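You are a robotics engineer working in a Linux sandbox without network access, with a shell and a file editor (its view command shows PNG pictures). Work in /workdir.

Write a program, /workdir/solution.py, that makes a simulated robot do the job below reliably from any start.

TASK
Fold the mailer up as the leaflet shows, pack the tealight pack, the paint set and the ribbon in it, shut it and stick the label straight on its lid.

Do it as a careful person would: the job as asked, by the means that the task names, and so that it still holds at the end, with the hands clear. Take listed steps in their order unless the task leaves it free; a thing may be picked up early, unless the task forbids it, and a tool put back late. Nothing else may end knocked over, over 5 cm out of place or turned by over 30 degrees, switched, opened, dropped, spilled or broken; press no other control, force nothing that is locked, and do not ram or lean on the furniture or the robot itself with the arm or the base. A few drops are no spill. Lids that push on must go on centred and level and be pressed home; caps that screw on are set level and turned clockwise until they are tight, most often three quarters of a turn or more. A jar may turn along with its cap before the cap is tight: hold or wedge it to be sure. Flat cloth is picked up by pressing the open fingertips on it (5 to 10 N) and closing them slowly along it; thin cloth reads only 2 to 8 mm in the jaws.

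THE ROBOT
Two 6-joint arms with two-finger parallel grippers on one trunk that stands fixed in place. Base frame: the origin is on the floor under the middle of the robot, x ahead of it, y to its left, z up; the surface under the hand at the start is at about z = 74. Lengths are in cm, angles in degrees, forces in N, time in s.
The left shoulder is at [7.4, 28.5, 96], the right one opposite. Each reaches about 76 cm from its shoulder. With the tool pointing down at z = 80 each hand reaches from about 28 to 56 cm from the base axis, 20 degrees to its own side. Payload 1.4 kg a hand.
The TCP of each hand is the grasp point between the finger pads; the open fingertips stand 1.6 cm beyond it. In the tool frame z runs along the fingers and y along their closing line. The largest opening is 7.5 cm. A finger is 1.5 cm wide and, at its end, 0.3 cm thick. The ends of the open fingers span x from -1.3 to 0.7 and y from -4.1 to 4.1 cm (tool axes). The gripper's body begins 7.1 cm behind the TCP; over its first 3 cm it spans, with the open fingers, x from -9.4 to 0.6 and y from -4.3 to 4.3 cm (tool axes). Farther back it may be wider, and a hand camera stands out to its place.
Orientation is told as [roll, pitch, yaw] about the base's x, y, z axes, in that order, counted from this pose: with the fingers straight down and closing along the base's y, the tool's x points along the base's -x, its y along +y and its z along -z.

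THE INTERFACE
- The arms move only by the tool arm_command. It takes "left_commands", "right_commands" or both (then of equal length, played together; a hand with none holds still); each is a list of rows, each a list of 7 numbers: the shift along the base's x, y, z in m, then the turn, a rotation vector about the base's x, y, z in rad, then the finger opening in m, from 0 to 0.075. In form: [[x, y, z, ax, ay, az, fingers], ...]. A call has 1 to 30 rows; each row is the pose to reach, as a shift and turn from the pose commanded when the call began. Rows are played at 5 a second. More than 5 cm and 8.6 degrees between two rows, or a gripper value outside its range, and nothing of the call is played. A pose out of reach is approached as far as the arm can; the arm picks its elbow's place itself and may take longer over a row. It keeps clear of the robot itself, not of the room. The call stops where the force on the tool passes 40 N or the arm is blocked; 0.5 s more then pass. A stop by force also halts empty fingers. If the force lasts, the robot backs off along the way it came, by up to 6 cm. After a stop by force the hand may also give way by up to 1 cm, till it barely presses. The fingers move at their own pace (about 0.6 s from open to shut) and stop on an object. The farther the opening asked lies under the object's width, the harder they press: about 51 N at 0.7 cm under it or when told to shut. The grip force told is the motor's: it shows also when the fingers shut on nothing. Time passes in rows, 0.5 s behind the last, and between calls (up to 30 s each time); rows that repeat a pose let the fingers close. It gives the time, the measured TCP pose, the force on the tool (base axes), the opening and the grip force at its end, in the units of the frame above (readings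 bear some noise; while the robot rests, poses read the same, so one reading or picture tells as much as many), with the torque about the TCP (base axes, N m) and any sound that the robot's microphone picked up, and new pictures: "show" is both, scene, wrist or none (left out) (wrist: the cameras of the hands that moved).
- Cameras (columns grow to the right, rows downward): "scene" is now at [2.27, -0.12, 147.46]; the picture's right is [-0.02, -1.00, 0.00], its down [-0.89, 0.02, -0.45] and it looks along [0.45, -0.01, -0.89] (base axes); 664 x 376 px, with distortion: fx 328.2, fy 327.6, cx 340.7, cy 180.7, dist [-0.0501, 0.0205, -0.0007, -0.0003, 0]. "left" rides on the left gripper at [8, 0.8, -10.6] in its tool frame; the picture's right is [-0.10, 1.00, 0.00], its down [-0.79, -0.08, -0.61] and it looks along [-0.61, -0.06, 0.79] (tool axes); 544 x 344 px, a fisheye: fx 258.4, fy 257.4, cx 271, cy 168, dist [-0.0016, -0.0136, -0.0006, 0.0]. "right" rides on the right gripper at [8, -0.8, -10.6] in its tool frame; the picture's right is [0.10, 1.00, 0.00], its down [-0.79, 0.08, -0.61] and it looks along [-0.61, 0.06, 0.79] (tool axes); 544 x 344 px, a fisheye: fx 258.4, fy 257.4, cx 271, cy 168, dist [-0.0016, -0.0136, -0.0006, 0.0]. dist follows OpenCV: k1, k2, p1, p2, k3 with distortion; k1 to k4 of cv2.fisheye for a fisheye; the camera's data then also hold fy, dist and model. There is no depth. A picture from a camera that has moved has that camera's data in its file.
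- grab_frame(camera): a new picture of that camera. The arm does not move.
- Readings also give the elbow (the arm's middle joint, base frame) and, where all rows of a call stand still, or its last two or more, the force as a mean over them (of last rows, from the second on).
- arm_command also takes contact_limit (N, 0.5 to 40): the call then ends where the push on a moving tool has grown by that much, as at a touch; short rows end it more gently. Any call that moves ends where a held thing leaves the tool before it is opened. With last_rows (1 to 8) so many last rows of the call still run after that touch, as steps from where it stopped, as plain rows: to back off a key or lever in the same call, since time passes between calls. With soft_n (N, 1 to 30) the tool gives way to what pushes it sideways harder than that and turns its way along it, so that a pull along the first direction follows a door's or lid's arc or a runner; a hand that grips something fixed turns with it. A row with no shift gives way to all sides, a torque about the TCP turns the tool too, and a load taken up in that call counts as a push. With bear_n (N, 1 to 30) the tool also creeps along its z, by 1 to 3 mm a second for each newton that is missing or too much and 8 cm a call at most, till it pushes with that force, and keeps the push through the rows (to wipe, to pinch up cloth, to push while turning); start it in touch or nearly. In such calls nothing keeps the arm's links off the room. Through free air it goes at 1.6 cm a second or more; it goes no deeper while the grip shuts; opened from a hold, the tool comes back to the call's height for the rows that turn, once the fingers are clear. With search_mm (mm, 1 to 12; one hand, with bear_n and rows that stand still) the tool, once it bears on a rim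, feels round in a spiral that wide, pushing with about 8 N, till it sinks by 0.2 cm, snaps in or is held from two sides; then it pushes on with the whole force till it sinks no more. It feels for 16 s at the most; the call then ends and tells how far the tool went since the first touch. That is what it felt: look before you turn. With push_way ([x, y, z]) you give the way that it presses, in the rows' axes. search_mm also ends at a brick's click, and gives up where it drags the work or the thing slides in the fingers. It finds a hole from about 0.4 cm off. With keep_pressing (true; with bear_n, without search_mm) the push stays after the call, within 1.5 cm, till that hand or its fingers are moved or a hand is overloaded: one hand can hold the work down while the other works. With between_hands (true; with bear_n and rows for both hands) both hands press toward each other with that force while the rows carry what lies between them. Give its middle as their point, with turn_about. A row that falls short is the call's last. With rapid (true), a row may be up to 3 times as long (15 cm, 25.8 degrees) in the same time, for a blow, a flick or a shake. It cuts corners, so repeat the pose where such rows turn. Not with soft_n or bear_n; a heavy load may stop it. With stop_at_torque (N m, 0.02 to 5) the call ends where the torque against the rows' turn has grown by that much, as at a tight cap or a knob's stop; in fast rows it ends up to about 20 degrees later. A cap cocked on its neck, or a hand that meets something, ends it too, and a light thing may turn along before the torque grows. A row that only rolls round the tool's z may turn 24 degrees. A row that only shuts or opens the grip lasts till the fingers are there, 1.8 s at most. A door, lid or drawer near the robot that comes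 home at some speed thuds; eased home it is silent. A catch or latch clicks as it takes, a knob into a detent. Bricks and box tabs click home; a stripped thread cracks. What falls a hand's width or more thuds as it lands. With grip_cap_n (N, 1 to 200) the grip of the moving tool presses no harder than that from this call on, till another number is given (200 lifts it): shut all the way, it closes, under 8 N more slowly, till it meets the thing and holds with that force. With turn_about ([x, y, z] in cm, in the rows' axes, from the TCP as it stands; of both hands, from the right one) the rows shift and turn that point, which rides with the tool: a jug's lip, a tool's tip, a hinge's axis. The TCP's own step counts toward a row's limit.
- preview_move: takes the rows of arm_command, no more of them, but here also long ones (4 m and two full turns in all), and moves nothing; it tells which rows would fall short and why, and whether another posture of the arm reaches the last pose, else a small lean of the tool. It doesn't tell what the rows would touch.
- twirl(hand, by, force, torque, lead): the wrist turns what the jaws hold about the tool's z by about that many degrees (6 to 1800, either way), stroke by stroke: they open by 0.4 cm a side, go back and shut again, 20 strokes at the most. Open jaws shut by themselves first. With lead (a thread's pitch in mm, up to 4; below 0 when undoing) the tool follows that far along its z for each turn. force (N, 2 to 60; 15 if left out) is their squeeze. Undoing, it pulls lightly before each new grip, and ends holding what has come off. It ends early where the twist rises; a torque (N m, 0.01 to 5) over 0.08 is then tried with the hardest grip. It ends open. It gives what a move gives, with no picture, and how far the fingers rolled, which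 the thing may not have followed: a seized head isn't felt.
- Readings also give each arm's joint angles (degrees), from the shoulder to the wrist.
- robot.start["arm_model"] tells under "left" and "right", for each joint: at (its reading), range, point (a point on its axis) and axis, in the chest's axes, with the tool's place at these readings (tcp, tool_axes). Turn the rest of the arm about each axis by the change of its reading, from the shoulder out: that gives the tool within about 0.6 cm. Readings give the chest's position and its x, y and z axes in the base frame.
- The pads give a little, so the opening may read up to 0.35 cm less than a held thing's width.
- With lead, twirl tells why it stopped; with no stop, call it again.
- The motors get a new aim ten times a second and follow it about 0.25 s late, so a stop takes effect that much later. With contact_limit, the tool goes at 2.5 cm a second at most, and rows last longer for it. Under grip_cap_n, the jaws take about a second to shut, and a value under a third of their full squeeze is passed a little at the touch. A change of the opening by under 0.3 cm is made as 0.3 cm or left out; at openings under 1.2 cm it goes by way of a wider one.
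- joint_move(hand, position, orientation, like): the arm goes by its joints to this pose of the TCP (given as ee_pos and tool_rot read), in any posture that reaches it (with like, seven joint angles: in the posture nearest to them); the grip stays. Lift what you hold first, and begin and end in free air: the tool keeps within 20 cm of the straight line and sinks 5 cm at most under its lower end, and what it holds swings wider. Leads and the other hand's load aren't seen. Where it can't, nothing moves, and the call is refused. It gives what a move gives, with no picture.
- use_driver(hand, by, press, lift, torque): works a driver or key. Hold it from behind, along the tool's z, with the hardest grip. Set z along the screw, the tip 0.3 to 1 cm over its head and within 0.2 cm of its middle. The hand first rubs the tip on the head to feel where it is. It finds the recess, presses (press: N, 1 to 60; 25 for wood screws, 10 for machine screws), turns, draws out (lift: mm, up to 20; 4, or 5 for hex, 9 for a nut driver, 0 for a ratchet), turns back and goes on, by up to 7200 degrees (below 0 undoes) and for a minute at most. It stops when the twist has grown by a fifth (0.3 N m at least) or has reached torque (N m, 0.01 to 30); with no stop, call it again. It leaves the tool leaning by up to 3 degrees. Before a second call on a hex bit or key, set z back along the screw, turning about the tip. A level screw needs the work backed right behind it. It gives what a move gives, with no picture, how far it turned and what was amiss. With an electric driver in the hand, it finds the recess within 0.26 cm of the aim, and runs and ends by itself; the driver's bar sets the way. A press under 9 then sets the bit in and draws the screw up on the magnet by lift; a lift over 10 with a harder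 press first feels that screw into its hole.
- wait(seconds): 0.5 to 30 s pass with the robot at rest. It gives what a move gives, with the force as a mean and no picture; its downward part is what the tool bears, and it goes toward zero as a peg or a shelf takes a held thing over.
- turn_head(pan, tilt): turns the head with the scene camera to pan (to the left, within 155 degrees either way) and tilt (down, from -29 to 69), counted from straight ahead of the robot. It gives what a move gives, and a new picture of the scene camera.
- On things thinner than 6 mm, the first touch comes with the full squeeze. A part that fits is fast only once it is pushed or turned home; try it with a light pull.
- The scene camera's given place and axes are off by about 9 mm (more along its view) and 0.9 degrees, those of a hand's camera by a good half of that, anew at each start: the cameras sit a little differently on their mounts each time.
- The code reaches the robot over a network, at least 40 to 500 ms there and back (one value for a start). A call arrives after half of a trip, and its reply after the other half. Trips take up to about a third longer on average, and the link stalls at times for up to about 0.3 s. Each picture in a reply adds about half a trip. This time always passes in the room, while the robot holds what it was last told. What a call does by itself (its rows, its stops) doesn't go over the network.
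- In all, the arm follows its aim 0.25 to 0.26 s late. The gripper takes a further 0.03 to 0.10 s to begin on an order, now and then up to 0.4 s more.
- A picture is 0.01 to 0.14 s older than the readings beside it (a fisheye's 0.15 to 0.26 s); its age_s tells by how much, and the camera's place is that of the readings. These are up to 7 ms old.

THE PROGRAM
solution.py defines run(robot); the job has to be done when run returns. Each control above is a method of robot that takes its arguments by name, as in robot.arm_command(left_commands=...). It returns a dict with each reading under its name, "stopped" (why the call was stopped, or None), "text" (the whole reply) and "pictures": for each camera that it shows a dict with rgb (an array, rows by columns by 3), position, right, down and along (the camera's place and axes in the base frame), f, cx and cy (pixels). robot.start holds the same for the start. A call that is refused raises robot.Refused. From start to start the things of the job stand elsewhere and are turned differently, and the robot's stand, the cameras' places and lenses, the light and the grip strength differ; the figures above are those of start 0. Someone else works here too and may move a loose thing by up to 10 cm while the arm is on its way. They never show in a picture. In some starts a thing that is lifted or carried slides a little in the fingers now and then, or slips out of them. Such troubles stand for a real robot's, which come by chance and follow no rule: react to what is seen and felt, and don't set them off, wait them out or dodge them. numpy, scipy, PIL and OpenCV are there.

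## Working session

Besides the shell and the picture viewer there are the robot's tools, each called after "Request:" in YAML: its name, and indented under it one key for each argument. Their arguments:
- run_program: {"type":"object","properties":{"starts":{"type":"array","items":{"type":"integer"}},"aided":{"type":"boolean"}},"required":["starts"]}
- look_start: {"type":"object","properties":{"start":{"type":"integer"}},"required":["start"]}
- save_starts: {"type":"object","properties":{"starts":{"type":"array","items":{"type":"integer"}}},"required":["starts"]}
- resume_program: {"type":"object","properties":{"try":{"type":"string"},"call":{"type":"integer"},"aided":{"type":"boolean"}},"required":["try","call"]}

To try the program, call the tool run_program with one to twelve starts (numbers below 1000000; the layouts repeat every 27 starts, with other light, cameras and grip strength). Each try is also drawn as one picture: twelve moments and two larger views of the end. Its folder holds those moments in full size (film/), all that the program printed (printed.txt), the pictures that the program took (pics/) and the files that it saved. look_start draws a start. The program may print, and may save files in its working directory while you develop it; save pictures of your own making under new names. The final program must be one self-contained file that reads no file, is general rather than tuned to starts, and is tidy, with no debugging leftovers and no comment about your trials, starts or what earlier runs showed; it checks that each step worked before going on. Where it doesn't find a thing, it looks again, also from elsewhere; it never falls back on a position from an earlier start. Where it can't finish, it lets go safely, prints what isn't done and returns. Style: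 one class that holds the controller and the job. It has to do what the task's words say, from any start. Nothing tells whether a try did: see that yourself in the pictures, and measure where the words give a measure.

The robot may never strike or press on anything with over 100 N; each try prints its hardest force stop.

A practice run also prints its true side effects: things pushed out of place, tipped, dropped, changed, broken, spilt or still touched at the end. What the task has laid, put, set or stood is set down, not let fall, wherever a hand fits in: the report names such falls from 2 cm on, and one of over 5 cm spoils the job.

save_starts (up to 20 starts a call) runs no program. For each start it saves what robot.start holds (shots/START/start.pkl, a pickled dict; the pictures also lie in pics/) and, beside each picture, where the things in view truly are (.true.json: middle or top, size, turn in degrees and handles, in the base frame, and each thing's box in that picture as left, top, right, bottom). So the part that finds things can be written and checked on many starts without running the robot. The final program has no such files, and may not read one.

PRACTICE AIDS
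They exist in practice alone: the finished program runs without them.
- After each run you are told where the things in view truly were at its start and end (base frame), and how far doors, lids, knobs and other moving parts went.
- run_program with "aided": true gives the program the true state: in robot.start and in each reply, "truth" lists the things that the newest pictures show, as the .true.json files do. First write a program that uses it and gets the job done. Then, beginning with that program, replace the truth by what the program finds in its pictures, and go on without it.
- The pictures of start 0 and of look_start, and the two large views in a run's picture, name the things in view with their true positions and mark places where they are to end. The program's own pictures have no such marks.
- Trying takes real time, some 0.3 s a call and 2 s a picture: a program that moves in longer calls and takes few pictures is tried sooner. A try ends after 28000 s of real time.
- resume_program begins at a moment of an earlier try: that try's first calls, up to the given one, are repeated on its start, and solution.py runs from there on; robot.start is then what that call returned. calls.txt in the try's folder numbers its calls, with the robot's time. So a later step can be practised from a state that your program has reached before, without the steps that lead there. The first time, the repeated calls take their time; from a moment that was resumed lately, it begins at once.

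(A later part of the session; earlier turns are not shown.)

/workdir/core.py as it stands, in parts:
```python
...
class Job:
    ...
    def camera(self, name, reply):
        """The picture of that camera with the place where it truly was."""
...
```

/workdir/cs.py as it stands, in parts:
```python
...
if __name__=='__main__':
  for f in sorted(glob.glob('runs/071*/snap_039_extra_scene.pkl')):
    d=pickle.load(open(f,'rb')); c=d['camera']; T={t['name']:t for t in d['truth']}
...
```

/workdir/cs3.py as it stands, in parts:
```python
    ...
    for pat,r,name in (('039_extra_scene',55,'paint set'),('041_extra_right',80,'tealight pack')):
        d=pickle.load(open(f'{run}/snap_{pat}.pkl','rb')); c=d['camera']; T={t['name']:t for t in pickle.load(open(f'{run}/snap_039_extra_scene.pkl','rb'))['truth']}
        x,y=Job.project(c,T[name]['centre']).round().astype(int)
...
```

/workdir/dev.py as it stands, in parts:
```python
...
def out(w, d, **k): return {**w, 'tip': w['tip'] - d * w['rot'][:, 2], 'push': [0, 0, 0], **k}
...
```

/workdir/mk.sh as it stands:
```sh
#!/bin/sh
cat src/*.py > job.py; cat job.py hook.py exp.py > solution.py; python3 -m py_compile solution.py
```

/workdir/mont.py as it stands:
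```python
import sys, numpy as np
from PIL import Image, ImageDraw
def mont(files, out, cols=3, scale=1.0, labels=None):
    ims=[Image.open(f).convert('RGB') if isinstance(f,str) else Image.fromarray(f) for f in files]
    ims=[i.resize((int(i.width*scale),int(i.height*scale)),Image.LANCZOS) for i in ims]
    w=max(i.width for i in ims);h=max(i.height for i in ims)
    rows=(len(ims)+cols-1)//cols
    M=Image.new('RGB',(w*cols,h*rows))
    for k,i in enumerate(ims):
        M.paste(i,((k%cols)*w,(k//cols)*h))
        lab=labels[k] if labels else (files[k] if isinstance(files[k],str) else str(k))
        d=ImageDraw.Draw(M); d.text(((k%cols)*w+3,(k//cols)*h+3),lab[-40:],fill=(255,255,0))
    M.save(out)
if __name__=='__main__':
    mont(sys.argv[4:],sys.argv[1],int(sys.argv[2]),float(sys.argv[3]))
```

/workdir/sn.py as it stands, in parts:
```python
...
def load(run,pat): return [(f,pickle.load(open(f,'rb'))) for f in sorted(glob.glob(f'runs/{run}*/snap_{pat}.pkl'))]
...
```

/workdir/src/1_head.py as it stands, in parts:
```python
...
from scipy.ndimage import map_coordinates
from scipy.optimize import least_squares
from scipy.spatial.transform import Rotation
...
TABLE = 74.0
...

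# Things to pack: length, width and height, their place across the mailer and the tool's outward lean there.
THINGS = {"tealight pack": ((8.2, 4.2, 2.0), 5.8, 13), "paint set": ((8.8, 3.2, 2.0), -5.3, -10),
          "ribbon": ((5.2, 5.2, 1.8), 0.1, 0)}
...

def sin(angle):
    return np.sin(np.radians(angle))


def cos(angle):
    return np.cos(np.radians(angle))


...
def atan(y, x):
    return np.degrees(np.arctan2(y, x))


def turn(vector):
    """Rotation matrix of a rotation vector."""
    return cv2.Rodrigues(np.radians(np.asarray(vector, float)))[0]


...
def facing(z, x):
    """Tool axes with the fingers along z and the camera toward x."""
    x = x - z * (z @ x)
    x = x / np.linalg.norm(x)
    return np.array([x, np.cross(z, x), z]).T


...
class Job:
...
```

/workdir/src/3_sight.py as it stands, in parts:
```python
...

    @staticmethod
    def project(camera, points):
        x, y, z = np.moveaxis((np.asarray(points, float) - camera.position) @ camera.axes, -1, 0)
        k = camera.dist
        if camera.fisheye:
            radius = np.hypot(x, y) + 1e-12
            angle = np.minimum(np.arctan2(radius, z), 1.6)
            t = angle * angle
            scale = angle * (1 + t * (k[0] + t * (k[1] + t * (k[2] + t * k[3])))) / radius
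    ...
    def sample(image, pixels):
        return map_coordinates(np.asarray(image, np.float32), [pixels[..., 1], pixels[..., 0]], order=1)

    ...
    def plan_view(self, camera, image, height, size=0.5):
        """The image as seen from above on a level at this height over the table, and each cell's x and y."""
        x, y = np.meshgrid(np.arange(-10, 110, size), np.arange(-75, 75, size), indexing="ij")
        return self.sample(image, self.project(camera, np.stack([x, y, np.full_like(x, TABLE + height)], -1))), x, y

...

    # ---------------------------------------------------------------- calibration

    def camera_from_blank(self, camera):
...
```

View /workdir/view/a.png

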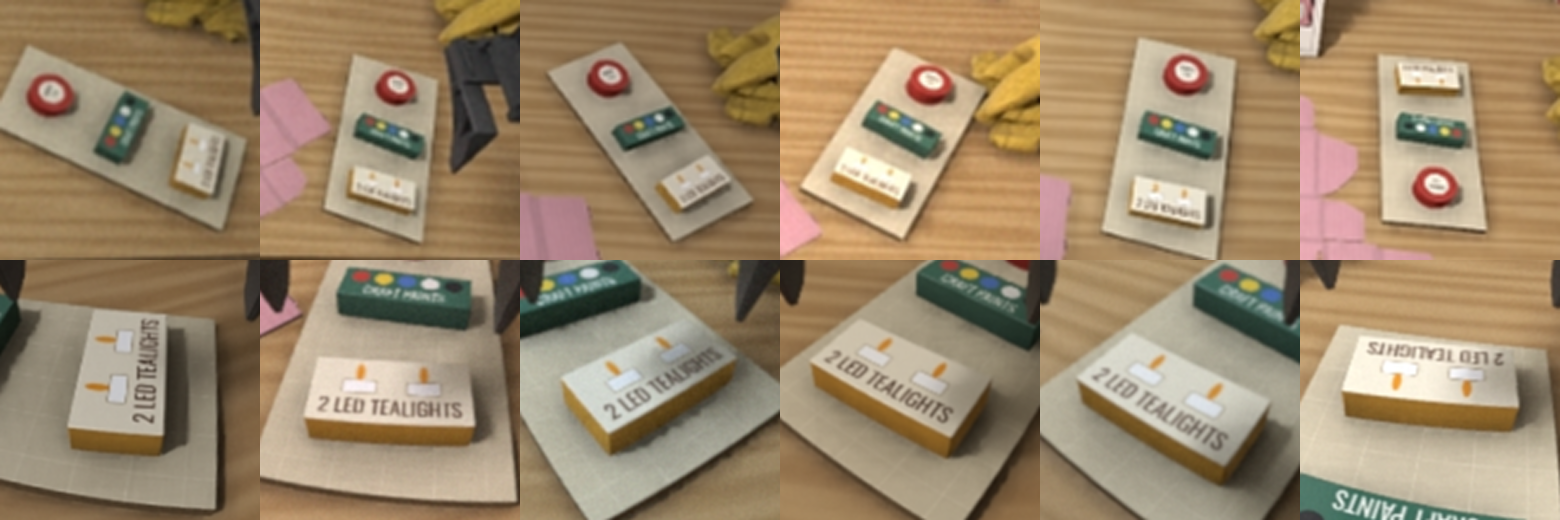

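View /workdir/view/b.png

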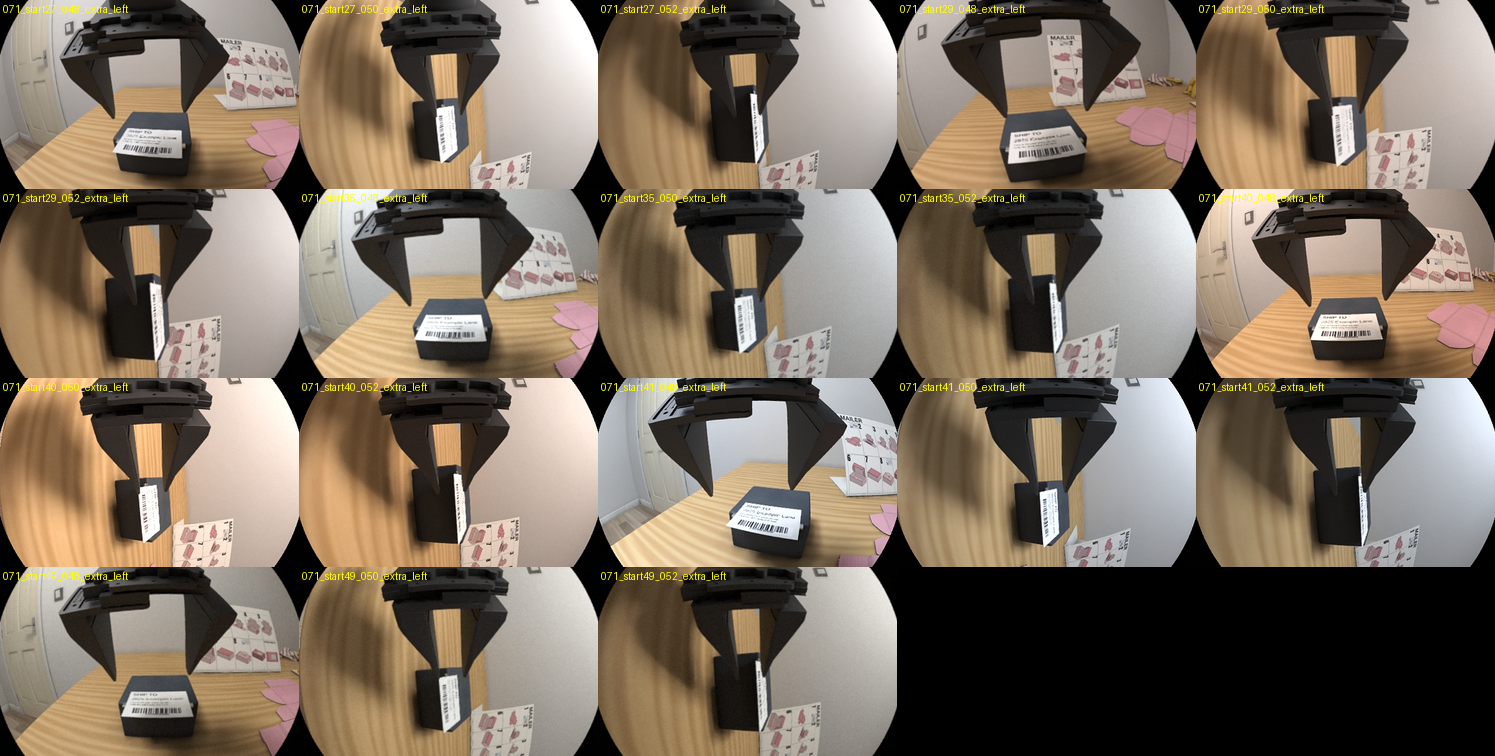

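```bash
cd /workdir; python3 - <<'E'
import re
p='src/1_head.py'; s=open(p).read()
s=s.replace("from scipy.optimize import least_squares","from scipy.optimize import least_squares, minimize")
a=s.index("# Things to pack"); b=s.index("def sin(")
s=s[:a]+'''# Each thing's size and the height that it is expected to lie at; for those to pack, their place across the mailer and
# the tool's outward lean there.
SIZES = {"tealight pack": (8.2, 4.2, 2.0), "paint set": (8.8, 3.2, 2.0), "ribbon": (5.2, 5.2, 1.8),
         "label": (6.6, 9.0, 0.0)}
BOARD, FEEDER = 0.9, 7.5
PLACES = {"tealight pack": (5.8, 13), "paint set": (-5.3, -10), "ribbon": (0.1, 0)}


'''+s[b:]
open(p,'w').write(s)
p='src/3_sight.py'; s=open(p).read()
s=s.replace('''    @staticmethod
    def card_colours(camera):
        """Masks of the pink card and the wood, and a picture that is bright on the card."""
        red, green, blue = np.moveaxis(cv2.GaussianBlur(camera.rgb.astype(np.float32), (0, 0), 0.7) + 4, -1, 0)
''','''    @staticmethod
    def channels(camera):
        return np.moveaxis(cv2.GaussianBlur(camera.rgb.astype(np.float32), (0, 0), 0.7) + 4, -1, 0)

    def card_colours(self, camera):
        """Masks of the pink card and the wood, and a picture that is bright on the card."""
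        red, green, blue = self.channels(camera)
''')
s=s.replace('''    # ---------------------------------------------------------------- calibration
''','''    # ---------------------------------------------------------------- seeing the other things

    def thing_mask(self, camera, name):
        """The pixels in that thing's colour; of the tealight pack, only the orange sides stand out."""
        red, green, blue = self.channels(camera)
        if name == "tealight pack":
            return np.uint8((blue < 0.55 * green) & (red > 1.15 * green) & (red < 1.9 * green))
        light = np.median(green[self.card_colours(camera)[1] > 0])
        mask = np.uint8({"paint set": (green > 1.1 * red) & (green > 1.04 * blue) & (green > 25),
                         "ribbon": (red > 1.75 * green) & (red > 50),
                         "label": (blue > 0.8 * red) & (green > 0.87 * red) & (green > 0.85 * light)}[name])
        mask = cv2.morphologyEx(mask, cv2.MORPH_CLOSE, np.ones((3, 3)))
        return cv2.drawContours(mask, cv2.findContours(mask, cv2.RETR_EXTERNAL, cv2.CHAIN_APPROX_NONE)[0], -1, 1, -1)

    @staticmethod
    def corners(name, margin=0.0):
        """That thing's lower and upper ring of corners about its middle."""
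        ring = np.array([[1, 1], [-1, 1], [-1, -1], [1, -1]])
        if name == "ribbon":
            ring = np.array([[cos(angle), sin(angle)] for angle in range(0, 360, 15)])
        return np.array([np.c_[ring, np.full(len(ring), z)] for z in (-1, 1)]) * (np.array(SIZES[name]) / 2 + margin)

    def fit_thing(self, camera, name, mask, centre, rot, ways, guesses=()):
        """Shifts and turns a thing by amounts of the given ways till it covers the mask; a full match scores 1."""
        axes = facing((centre - camera.position) / np.linalg.norm(centre - camera.position), rot @ [0.6, 0.7, 0.1])
        depth, cells = (centre - camera.position) @ axes[:, 2], np.moveaxis(np.mgrid[-100:100, -100:100], 0, -1) / 10
        seen = self.sample(mask, self.project(camera, centre + cells[..., ::-1] @ axes[:, :2].T))
        rings = np.array([self.corners(name), self.corners(name, 0.7)])

        def pose(amounts):
            return centre + amounts @ ways[:, :3], turn(amounts @ ways[:, 3:]) @ rot

        def mismatch(amounts):
            middle, spin = pose(amounts)
            points = (rings @ spin.T + middle - camera.position) @ axes
            thing, around = np.int32((points[..., :2] / points[..., 2:] * depth * 10 + 100) * 16)
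            drawn = np.zeros(seen.shape, np.float32)
            cv2.fillConvexPoly(drawn, cv2.convexHull(np.vstack(around)), -1, shift=4)
            cv2.fillConvexPoly(drawn, cv2.convexHull(np.vstack(thing)), 1, shift=4)
            if name == "tealight pack":
                cv2.fillConvexPoly(drawn, thing[1], -1, shift=4)
            return 1e-3 * amounts @ amounts - (drawn * seen).sum() / max((drawn > 0).sum(), 1)

        amounts = min([np.zeros(len(ways)), *guesses], key=mismatch)
        for size in (1, 0.4):
            simplex = amounts + np.vstack([np.zeros(len(ways)), np.eye(len(ways)) * size])
            fit = minimize(mismatch, amounts, method="Nelder-Mead", options=dict(initial_simplex=simplex, xatol=0.03))
            amounts = fit.x
        return SimpleNamespace(centre=pose(amounts)[0], rot=pose(amounts)[1], score=-fit.fun)

    def find_thing(self, camera, name, near=None):
        """The best match for a thing that lies flat, within 13 cm of an earlier one if that is given, or None."""
        mask, height = self.thing_mask(camera, name), (FEEDER if name == "label" else BOARD) + SIZES[name][2] / 2
        plan, x, y = self.plan_view(camera, mask, height)
        _, _, blobs, middles = cv2.connectedComponentsWithStats(np.uint8(plan > 0.3))
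        ways = np.diag([1.5, 1.5, 0.3 * camera.fisheye, 0, 0, 40])[[0, 1, 2, 5]]
        steps = np.arange(-2, 2.1, 0.5)
        guesses = [np.array([a, b, 0, yaw]) for a in steps for b in steps
                   for yaw in ([0] if name == "ribbon" else np.arange(-90, 90, 18) / 40)]
        fits = []
        for area, (column, row) in zip(blobs[1:, 4] / 4, middles[1:]):
            centre = np.array([x[0, 0] + row / 2, y[0, 0] + column / 2, TABLE + height])
            if 2 < area < 90 and 15 < centre[0] < 80 and (near is None or np.linalg.norm(centre - near.centre) < 13):
                fits.append(self.fit_thing(camera, name, mask, centre, np.eye(3), ways, guesses))
        return max((fit for fit in fits if fit.score > 0.3), key=lambda fit: fit.score, default=None)

    # ---------------------------------------------------------------- calibration
''')
open(p,'w').write(s)
E
./mk.sh; cat > ft.py <<'E'
from cs import *
import time,sys
j=Job.__new__(Job)
def rep(c,name,T,g,near=None):
    t0=time.time(); f=j.find_thing(c,name,near); dt=time.time()-t0
    if name not in T: return f,'?'
    if f is None: return f,'%-36s'%'NONE'
    e=f.centre-np.array(T[name]['centre'])+[g[0],g[1],0]; y=(atan(f.rot[1,0],f.rot[0,0])+g[2]-T[name]['yaw']+(90 if name=='label' else 0)+90)%180-90
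    return f,'%5.2f %5.2f %5.2f y%5.1f s%.2f %.1fs '%(*e,y*(name!='ribbon'),f.score,dt)
for run in sorted(glob.glob('runs/071*')):
    d=pickle.load(open(f'{run}/snap_039_extra_scene.pkl','rb')); T={t['name']:t for t in d['truth']}; g=d['gauge']; print(run,g.round(2))
    for name,pats in (('tealight pack',['041']),('paint set',['043']),('ribbon',['045']),('label',['048','050'])):
        f,o=rep(d['camera'],name,T,g)
        for p in pats:
            for fn in glob.glob(f'{run}/snap_{p}_extra_*.pkl'): o+='| '+rep(pickle.load(open(fn,'rb'))['camera'],name,T,g,f)[1]
        print('  ',name[:5],o)
E
python3 ft.py
```

```text
runs/071_start27 [ 0.37 -0.53 -0.89]
   teali NONE                                |  1.28 -0.62 -0.12 y -0.7 s0.73 0.2s 
   paint  0.81  0.17  0.00 y  0.6 s0.75 0.2s |  1.38 -0.03 -0.28 y  0.4 s0.97 0.2s 
   ribbo  0.76  0.20  0.00 y  0.0 s0.81 0.1s |  1.41  0.20 -0.39 y  0.0 s0.95 0.1s 
   label -0.58 -0.08  0.00 y -0.3 s0.87 0.5s | -0.17  0.13  0.30 y -0.7 s0.96 0.2s | -0.20  0.10  0.38 y -1.8 s0.93 0.2s 
runs/071_start29 [ 0.98 -0.23 -0.07]
   teali NONE                                |  0.27 -0.07  0.04 y  0.8 s0.68 0.2s 
   paint -0.05  0.17  0.00 y  6.5 s0.63 0.2s |  0.54 -0.38 -0.42 y  0.8 s0.88 0.2s 
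   ribbo  0.00  0.26  0.00 y -0.0 s0.47 0.1s |  0.70 -0.39 -0.44 y  0.0 s0.97 0.1s 
   label  0.40 -0.09  0.00 y  0.1 s0.88 0.6s |  0.38  0.14  0.17 y -0.2 s0.97 0.2s | -0.05  0.44  0.40 y -1.2 s0.96 0.2s 
runs/071_start35 [-0.2  -0.11  0.16]
   teali NONE                                |  0.55 -0.34 -0.06 y  1.3 s0.67 0.6s 
   paint  0.10  0.01  0.00 y  1.8 s0.64 0.2s |  0.81 -0.25 -0.25 y -0.6 s0.96 0.2s 
   ribbo  0.08 -0.02  0.00 y  0.0 s0.82 0.1s |  1.25 -0.18 -0.68 y -0.0 s0.97 0.1s 
   label -0.00 -0.16  0.00 y -0.8 s0.94 0.3s | -0.06  0.22  0.28 y -0.6 s0.97 0.2s | -0.45  0.10  0.30 y -1.4 s0.95 0.2s 
runs/071_start40 [-0.01 -0.48 -0.46]
   teali  0.06  0.16  0.00 y  1.1 s0.51 0.2s |  0.38  0.07  0.12 y -1.9 s0.70 0.2s 
   paint -0.01  0.36  0.00 y  4.8 s0.60 0.2s |  0.93 -0.32 -0.28 y -0.4 s0.89 0.2s 
   ribbo  0.07  0.50  0.00 y -0.0 s0.84 0.1s |  1.13 -0.40  0.05 y -0.0 s0.95 0.1s 
   label  0.11 -0.11  0.00 y -1.5 s0.90 0.9s |  0.16 -0.08  0.05 y -0.2 s0.97 0.2s |  0.12  0.00  0.14 y -0.9 s0.95 0.2s 
runs/071_start41 [0.36 0.63 0.88]
   teali NONE                                | -0.43  0.22 -0.04 y  1.6 s0.62 0.2s 
   paint -0.50 -0.02  0.00 y  3.3 s0.68 0.2s | -0.35 -0.16 -0.01 y -0.1 s0.95 0.2s 
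   ribbo -0.56 -0.26  0.00 y -0.0 s0.85 0.1s |  0.01 -0.39 -0.53 y -0.0 s0.97 0.1s 
   label  0.60 -0.57  0.00 y  1.6 s0.89 1.0s |  0.99 -0.03  0.17 y -0.5 s0.97 0.2s |  0.83  0.26  0.39 y -0.5 s0.96 0.2s 
runs/071_start49 [ 0.2  -0.08  0.09]
   teali -0.17 -0.12  0.00 y  2.1 s0.39 0.2s |  0.53 -0.17  0.08 y  1.7 s0.77 0.2s 
   paint -0.12 -0.04  0.00 y -1.2 s0.70 0.2s |  0.57 -0.17 -0.03 y -0.7 s0.94 0.2s 
   ribbo -0.11 -0.02  0.00 y -0.0 s0.86 0.1s |  0.64 -0.11 -0.35 y -0.0 s0.97 0.1s 
   label  0.23 -0.33  0.00 y  0.2 s0.93 0.5s |  0.38 -0.24  0.14 y -0.5 s0.97 0.2s | -0.29 -0.31  0.43 y -0.3 s0.96 0.2s 
```

```bash
cd /workdir; cat > cs3.py <<'E'
from cs import *
from mont import mont
j=Job.__new__(Job); ims=[]
for run in sorted(glob.glob('runs/071*')):
    d=pickle.load(open(f'{run}/snap_039_extra_scene.pkl','rb')); c=d['camera']; T={t['name']:t for t in d['truth']}
    x,y=Job.project(c,T['tealight pack']['centre']).round().astype(int)
    r,g,b=j.channels(c); q=(b/g)[y-30:y+30,x-30:x+30]; wood=j.card_colours(c)[1]>0; print(np.median((b/g)[wood]),np.sort(q.ravel())[[10,50,100]], np.median((r/g)[y-30:y+30,x-30:x+30][q<.6]))
    ims.append(cv2.resize(cv2.applyColorMap(np.uint8(np.clip((.9-q)/.5,0,1)*255),cv2.COLORMAP_TURBO)[...,::-1],(240,240),interpolation=cv2.INTER_NEAREST))
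mont(ims,'view/a.png',6,1,['']*12)
E
python3 cs3.py
```

```text
0.7082855 [0.53590286 0.64795744 0.6572856 ] 1.2829335
0.7425052 [0.56124    0.64192265 0.6669547 ] 1.2867353
0.73092985 [0.45818353 0.5025693  0.60240746] 1.272846
0.7179593 [0.44607282 0.49219924 0.602046  ] 1.3844191
0.724211 [0.6125763  0.6798118  0.68893415] 1.1406765
0.7229464 [0.4523203 0.5690086 0.6557079] 1.3209213
```

```bash
cd /workdir; ls runs | tail -12; r=$(ls -d runs/070* | head -1); ls $r | head -40; grep -v "^ *$" $r/printed.txt | cut -c1-200 | tail -40
```

```text
065_start5
066_start5
067_start5
068_start5
069_start5
070_start5
071_start27
071_start29
071_start35
071_start40
071_start41
071_start49
calls.txt
done.pkl
film
film.png
labelover.pkl
pics
printed.txt
snap_353_088_shut_left.pkl
snap_357_089_up_left.pkl
snap_363_090_over_scene.pkl
snap_364_091_over_right.pkl
snap_366_092_laid_scene.pkl
snap_367_093_laid_right.pkl
snap_374_094_held_scene.pkl
snap_375_095_held_right.pkl
snap_377_096_open_left.pkl
snap_379_097_back_left.pkl
snap_381_098_back_left.pkl
snap_383_099_back_left.pkl
snap_385_100_free_scene.pkl
snap_390_101_done_scene.pkl
snap_391_102_done_right.pkl
solution.py
[353] shut: B=91 F=89 li=92 lo=90 lt=87 L=90 ri=98 rw=92 ro=90 rt=81 T=90 | None None | L[10.15,39.99,7.68] F[-3,0,0] g0.0
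     [[array([12.44, 36.95,  7.7 ]), -90.0, 0, [81.5, 81.9]]]
[-2.2   3.11  0.18]
[354] p: B=91 F=89 li=92 lo=90 lt=87 L=90 ri=98 rw=92 ro=90 rt=81 T=90 | None None | L[10.49,39.48,10.12] F[-1,0,1] g0.0
[355] p5: B=91 F=89 li=92 lo=90 lt=87 L=90 ri=98 rw=92 ro=90 rt=81 T=90 | None None | L[10.55,39.34,10.43] F[-1,-1,1] g0.0
[357] up: F=89 li=92 lw=92 lo=90 lt=87 L=90 ri=98 rw=92 ro=90 rt=81 T=90 | 41.0 -5.6 74.1 -92.0 0 | L[10.79,39.84,15.23] F[0,0,-1] g0.0
     [[array([11.84, 36.83, 13.7 ]), -93.0, 68, [84.6, 90.8]]]
[364] over: B=91 F=89 li=92 lw=92 lo=90 lt=87 L=90 ri=98 rw=92 ro=90 rt=81 T=90 | 41.0 -5.6 74.1 -92.0 0 | L[-1.5,3.0,10.95] F[0,0,-2] g0.0
     [[array([-0.06,  0.16,  9.7 ]), -96.0, 37, [81.4, 86.0]]]
CHECKPOINT labelover call 364 t 742.8
[367] laid: B=91 F=89 li=92 lw=92 lo=90 lt=87 L=90 ri=98 rw=92 ro=90 rt=81 T=90 | 41.0 -5.6 74.1 -92.0 0 | L[-2.0,3.07,7.74] F[0,1,1] g0.0
     [[array([0.03, 0.36, 7.6 ]), -92.0, 15, [80.6, 82.7]]]
[375] held: B=91 F=89 li=92 lw=92 lo=90 lt=87 L=91 rfe=90 ri=98 rw=92 ro=90 rt=81 T=88 | 40.9 -5.5 74.1 -91.0 0 | L[-2.14,3.2,7.3] F[1,0,1] g0.0 R[1.17,0.31,6.56] F[-1,-1,13] g0.0
     [[array([-0.17,  0.45,  7.3 ]), -91.0, 15, [80.2, 82.3]]]
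[377] open: B=91 F=89 li=92 lo=90 lt=87 L=91 rfe=90 ri=98 rw=92 ro=90 rt=81 T=88 | 40.9 -5.5 74.1 -91.0 0 | L[-1.64,3.11,8.13] F[0,0,-1] g1.6 R[1.13,0.31,6.35] F[0,1,9] g0.0
     [[array([-0.17,  0.26,  7.8 ]), -92.0, 2, [80.2, 83.4]]]
[379] back: B=91 F=89 li=92 lo=90 lt=87 L=91 rfe=90 ri=98 rw=92 ro=90 rt=81 T=88 | 40.9 -5.5 74.1 -91.0 0 | L[-3.56,3.74,8.58] F[0,0,-2] g1.6 R[1.14,0.31,6.35] F[0,-2,11] g0.0
     [[array([-0.17,  0.45,  7.1 ]), -92.0, 2, [80.2, 81.9]]]
[381] back: B=91 F=89 li=92 lo=90 lt=87 L=91 rfe=90 ri=98 rw=92 ro=90 rt=81 T=88 | 40.9 -5.5 74.1 -91.0 0 | L[-5.04,4.28,8.79] F[1,0,-2] g1.6 R[1.14,0.31,6.35] F[-1,-1,11] g0.0
     [[array([-0.17,  0.45,  6.7 ]), -92.0, 2, [80.2, 81.1]]]
[383] back: B=91 F=89 li=92 lo=90 lt=87 L=91 rfe=90 ri=98 rw=92 ro=90 rt=81 T=88 | 40.9 -5.5 74.1 -91.0 0 | L[-7.96,5.45,9.16] F[1,0,-1] g1.6 R[1.14,0.31,6.35] F[1,-2,11] g0.0
     [[array([-0.17,  0.45,  6.7 ]), -92.0, 2, [80.2, 81.1]]]
[385] free: B=91 F=89 li=92 lo=90 lt=88 L=90 rfe=90 ri=98 rw=92 ro=90 rt=81 T=89 | 44.7 2.6 74.1 -120.0 0 | L[-12.3,41.14,22.1] F[-1,0,0] g1.6 R[1.18,0.59,7.53] F[1,0,-1] g0.0
     [[array([3.58, 8.67, 6.5 ]), -120.0, 1, [80.4, 80.6]]]
[391] done: F=89 li=92 lo=90 lt=88 L=91 ri=97 rw=92 ro=90 rt=82 T=88 | 44.7 2.6 74.1 -120.0 0 | L[-12.23,41.17,22.21] F[1,0,0] g1.6 R[-4.04,-16.2,18.79] F[0,0,-2] g0.0
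     [[array([3.58, 8.67, 6.4 ]), -120.0, 2, [80.2, 80.6]]]
CHECKPOINT done call 391 t 809.1
```

```bash
cd /workdir; python3 - <<'E'
import pickle,glob,numpy as np
from mont import mont
ims=[];n=[]
for k in ('090','091','093','095','101','102'):
    f=glob.glob(f'runs/070*/snap_*_{k}_*.pkl')[0]; d=pickle.load(open(f,'rb'))
    def find(d):
        if isinstance(d,np.ndarray) and d.ndim==3: return d
        if hasattr(d,'rgb'): return d.rgb
        if isinstance(d,dict): d=list(d.values())
        if isinstance(d,(list,tuple)):
            for v in d:
                r=find(v)
                if r is not None: return r
    im=find(d); ims.append(np.ascontiguousarray(im[::-1,::-1] if 'right' in f else im[16:360,60:604])); n.append(f[-22:])
mont(ims,'view/a.png',3,.85,n)
E
```

```text
(no output)
```

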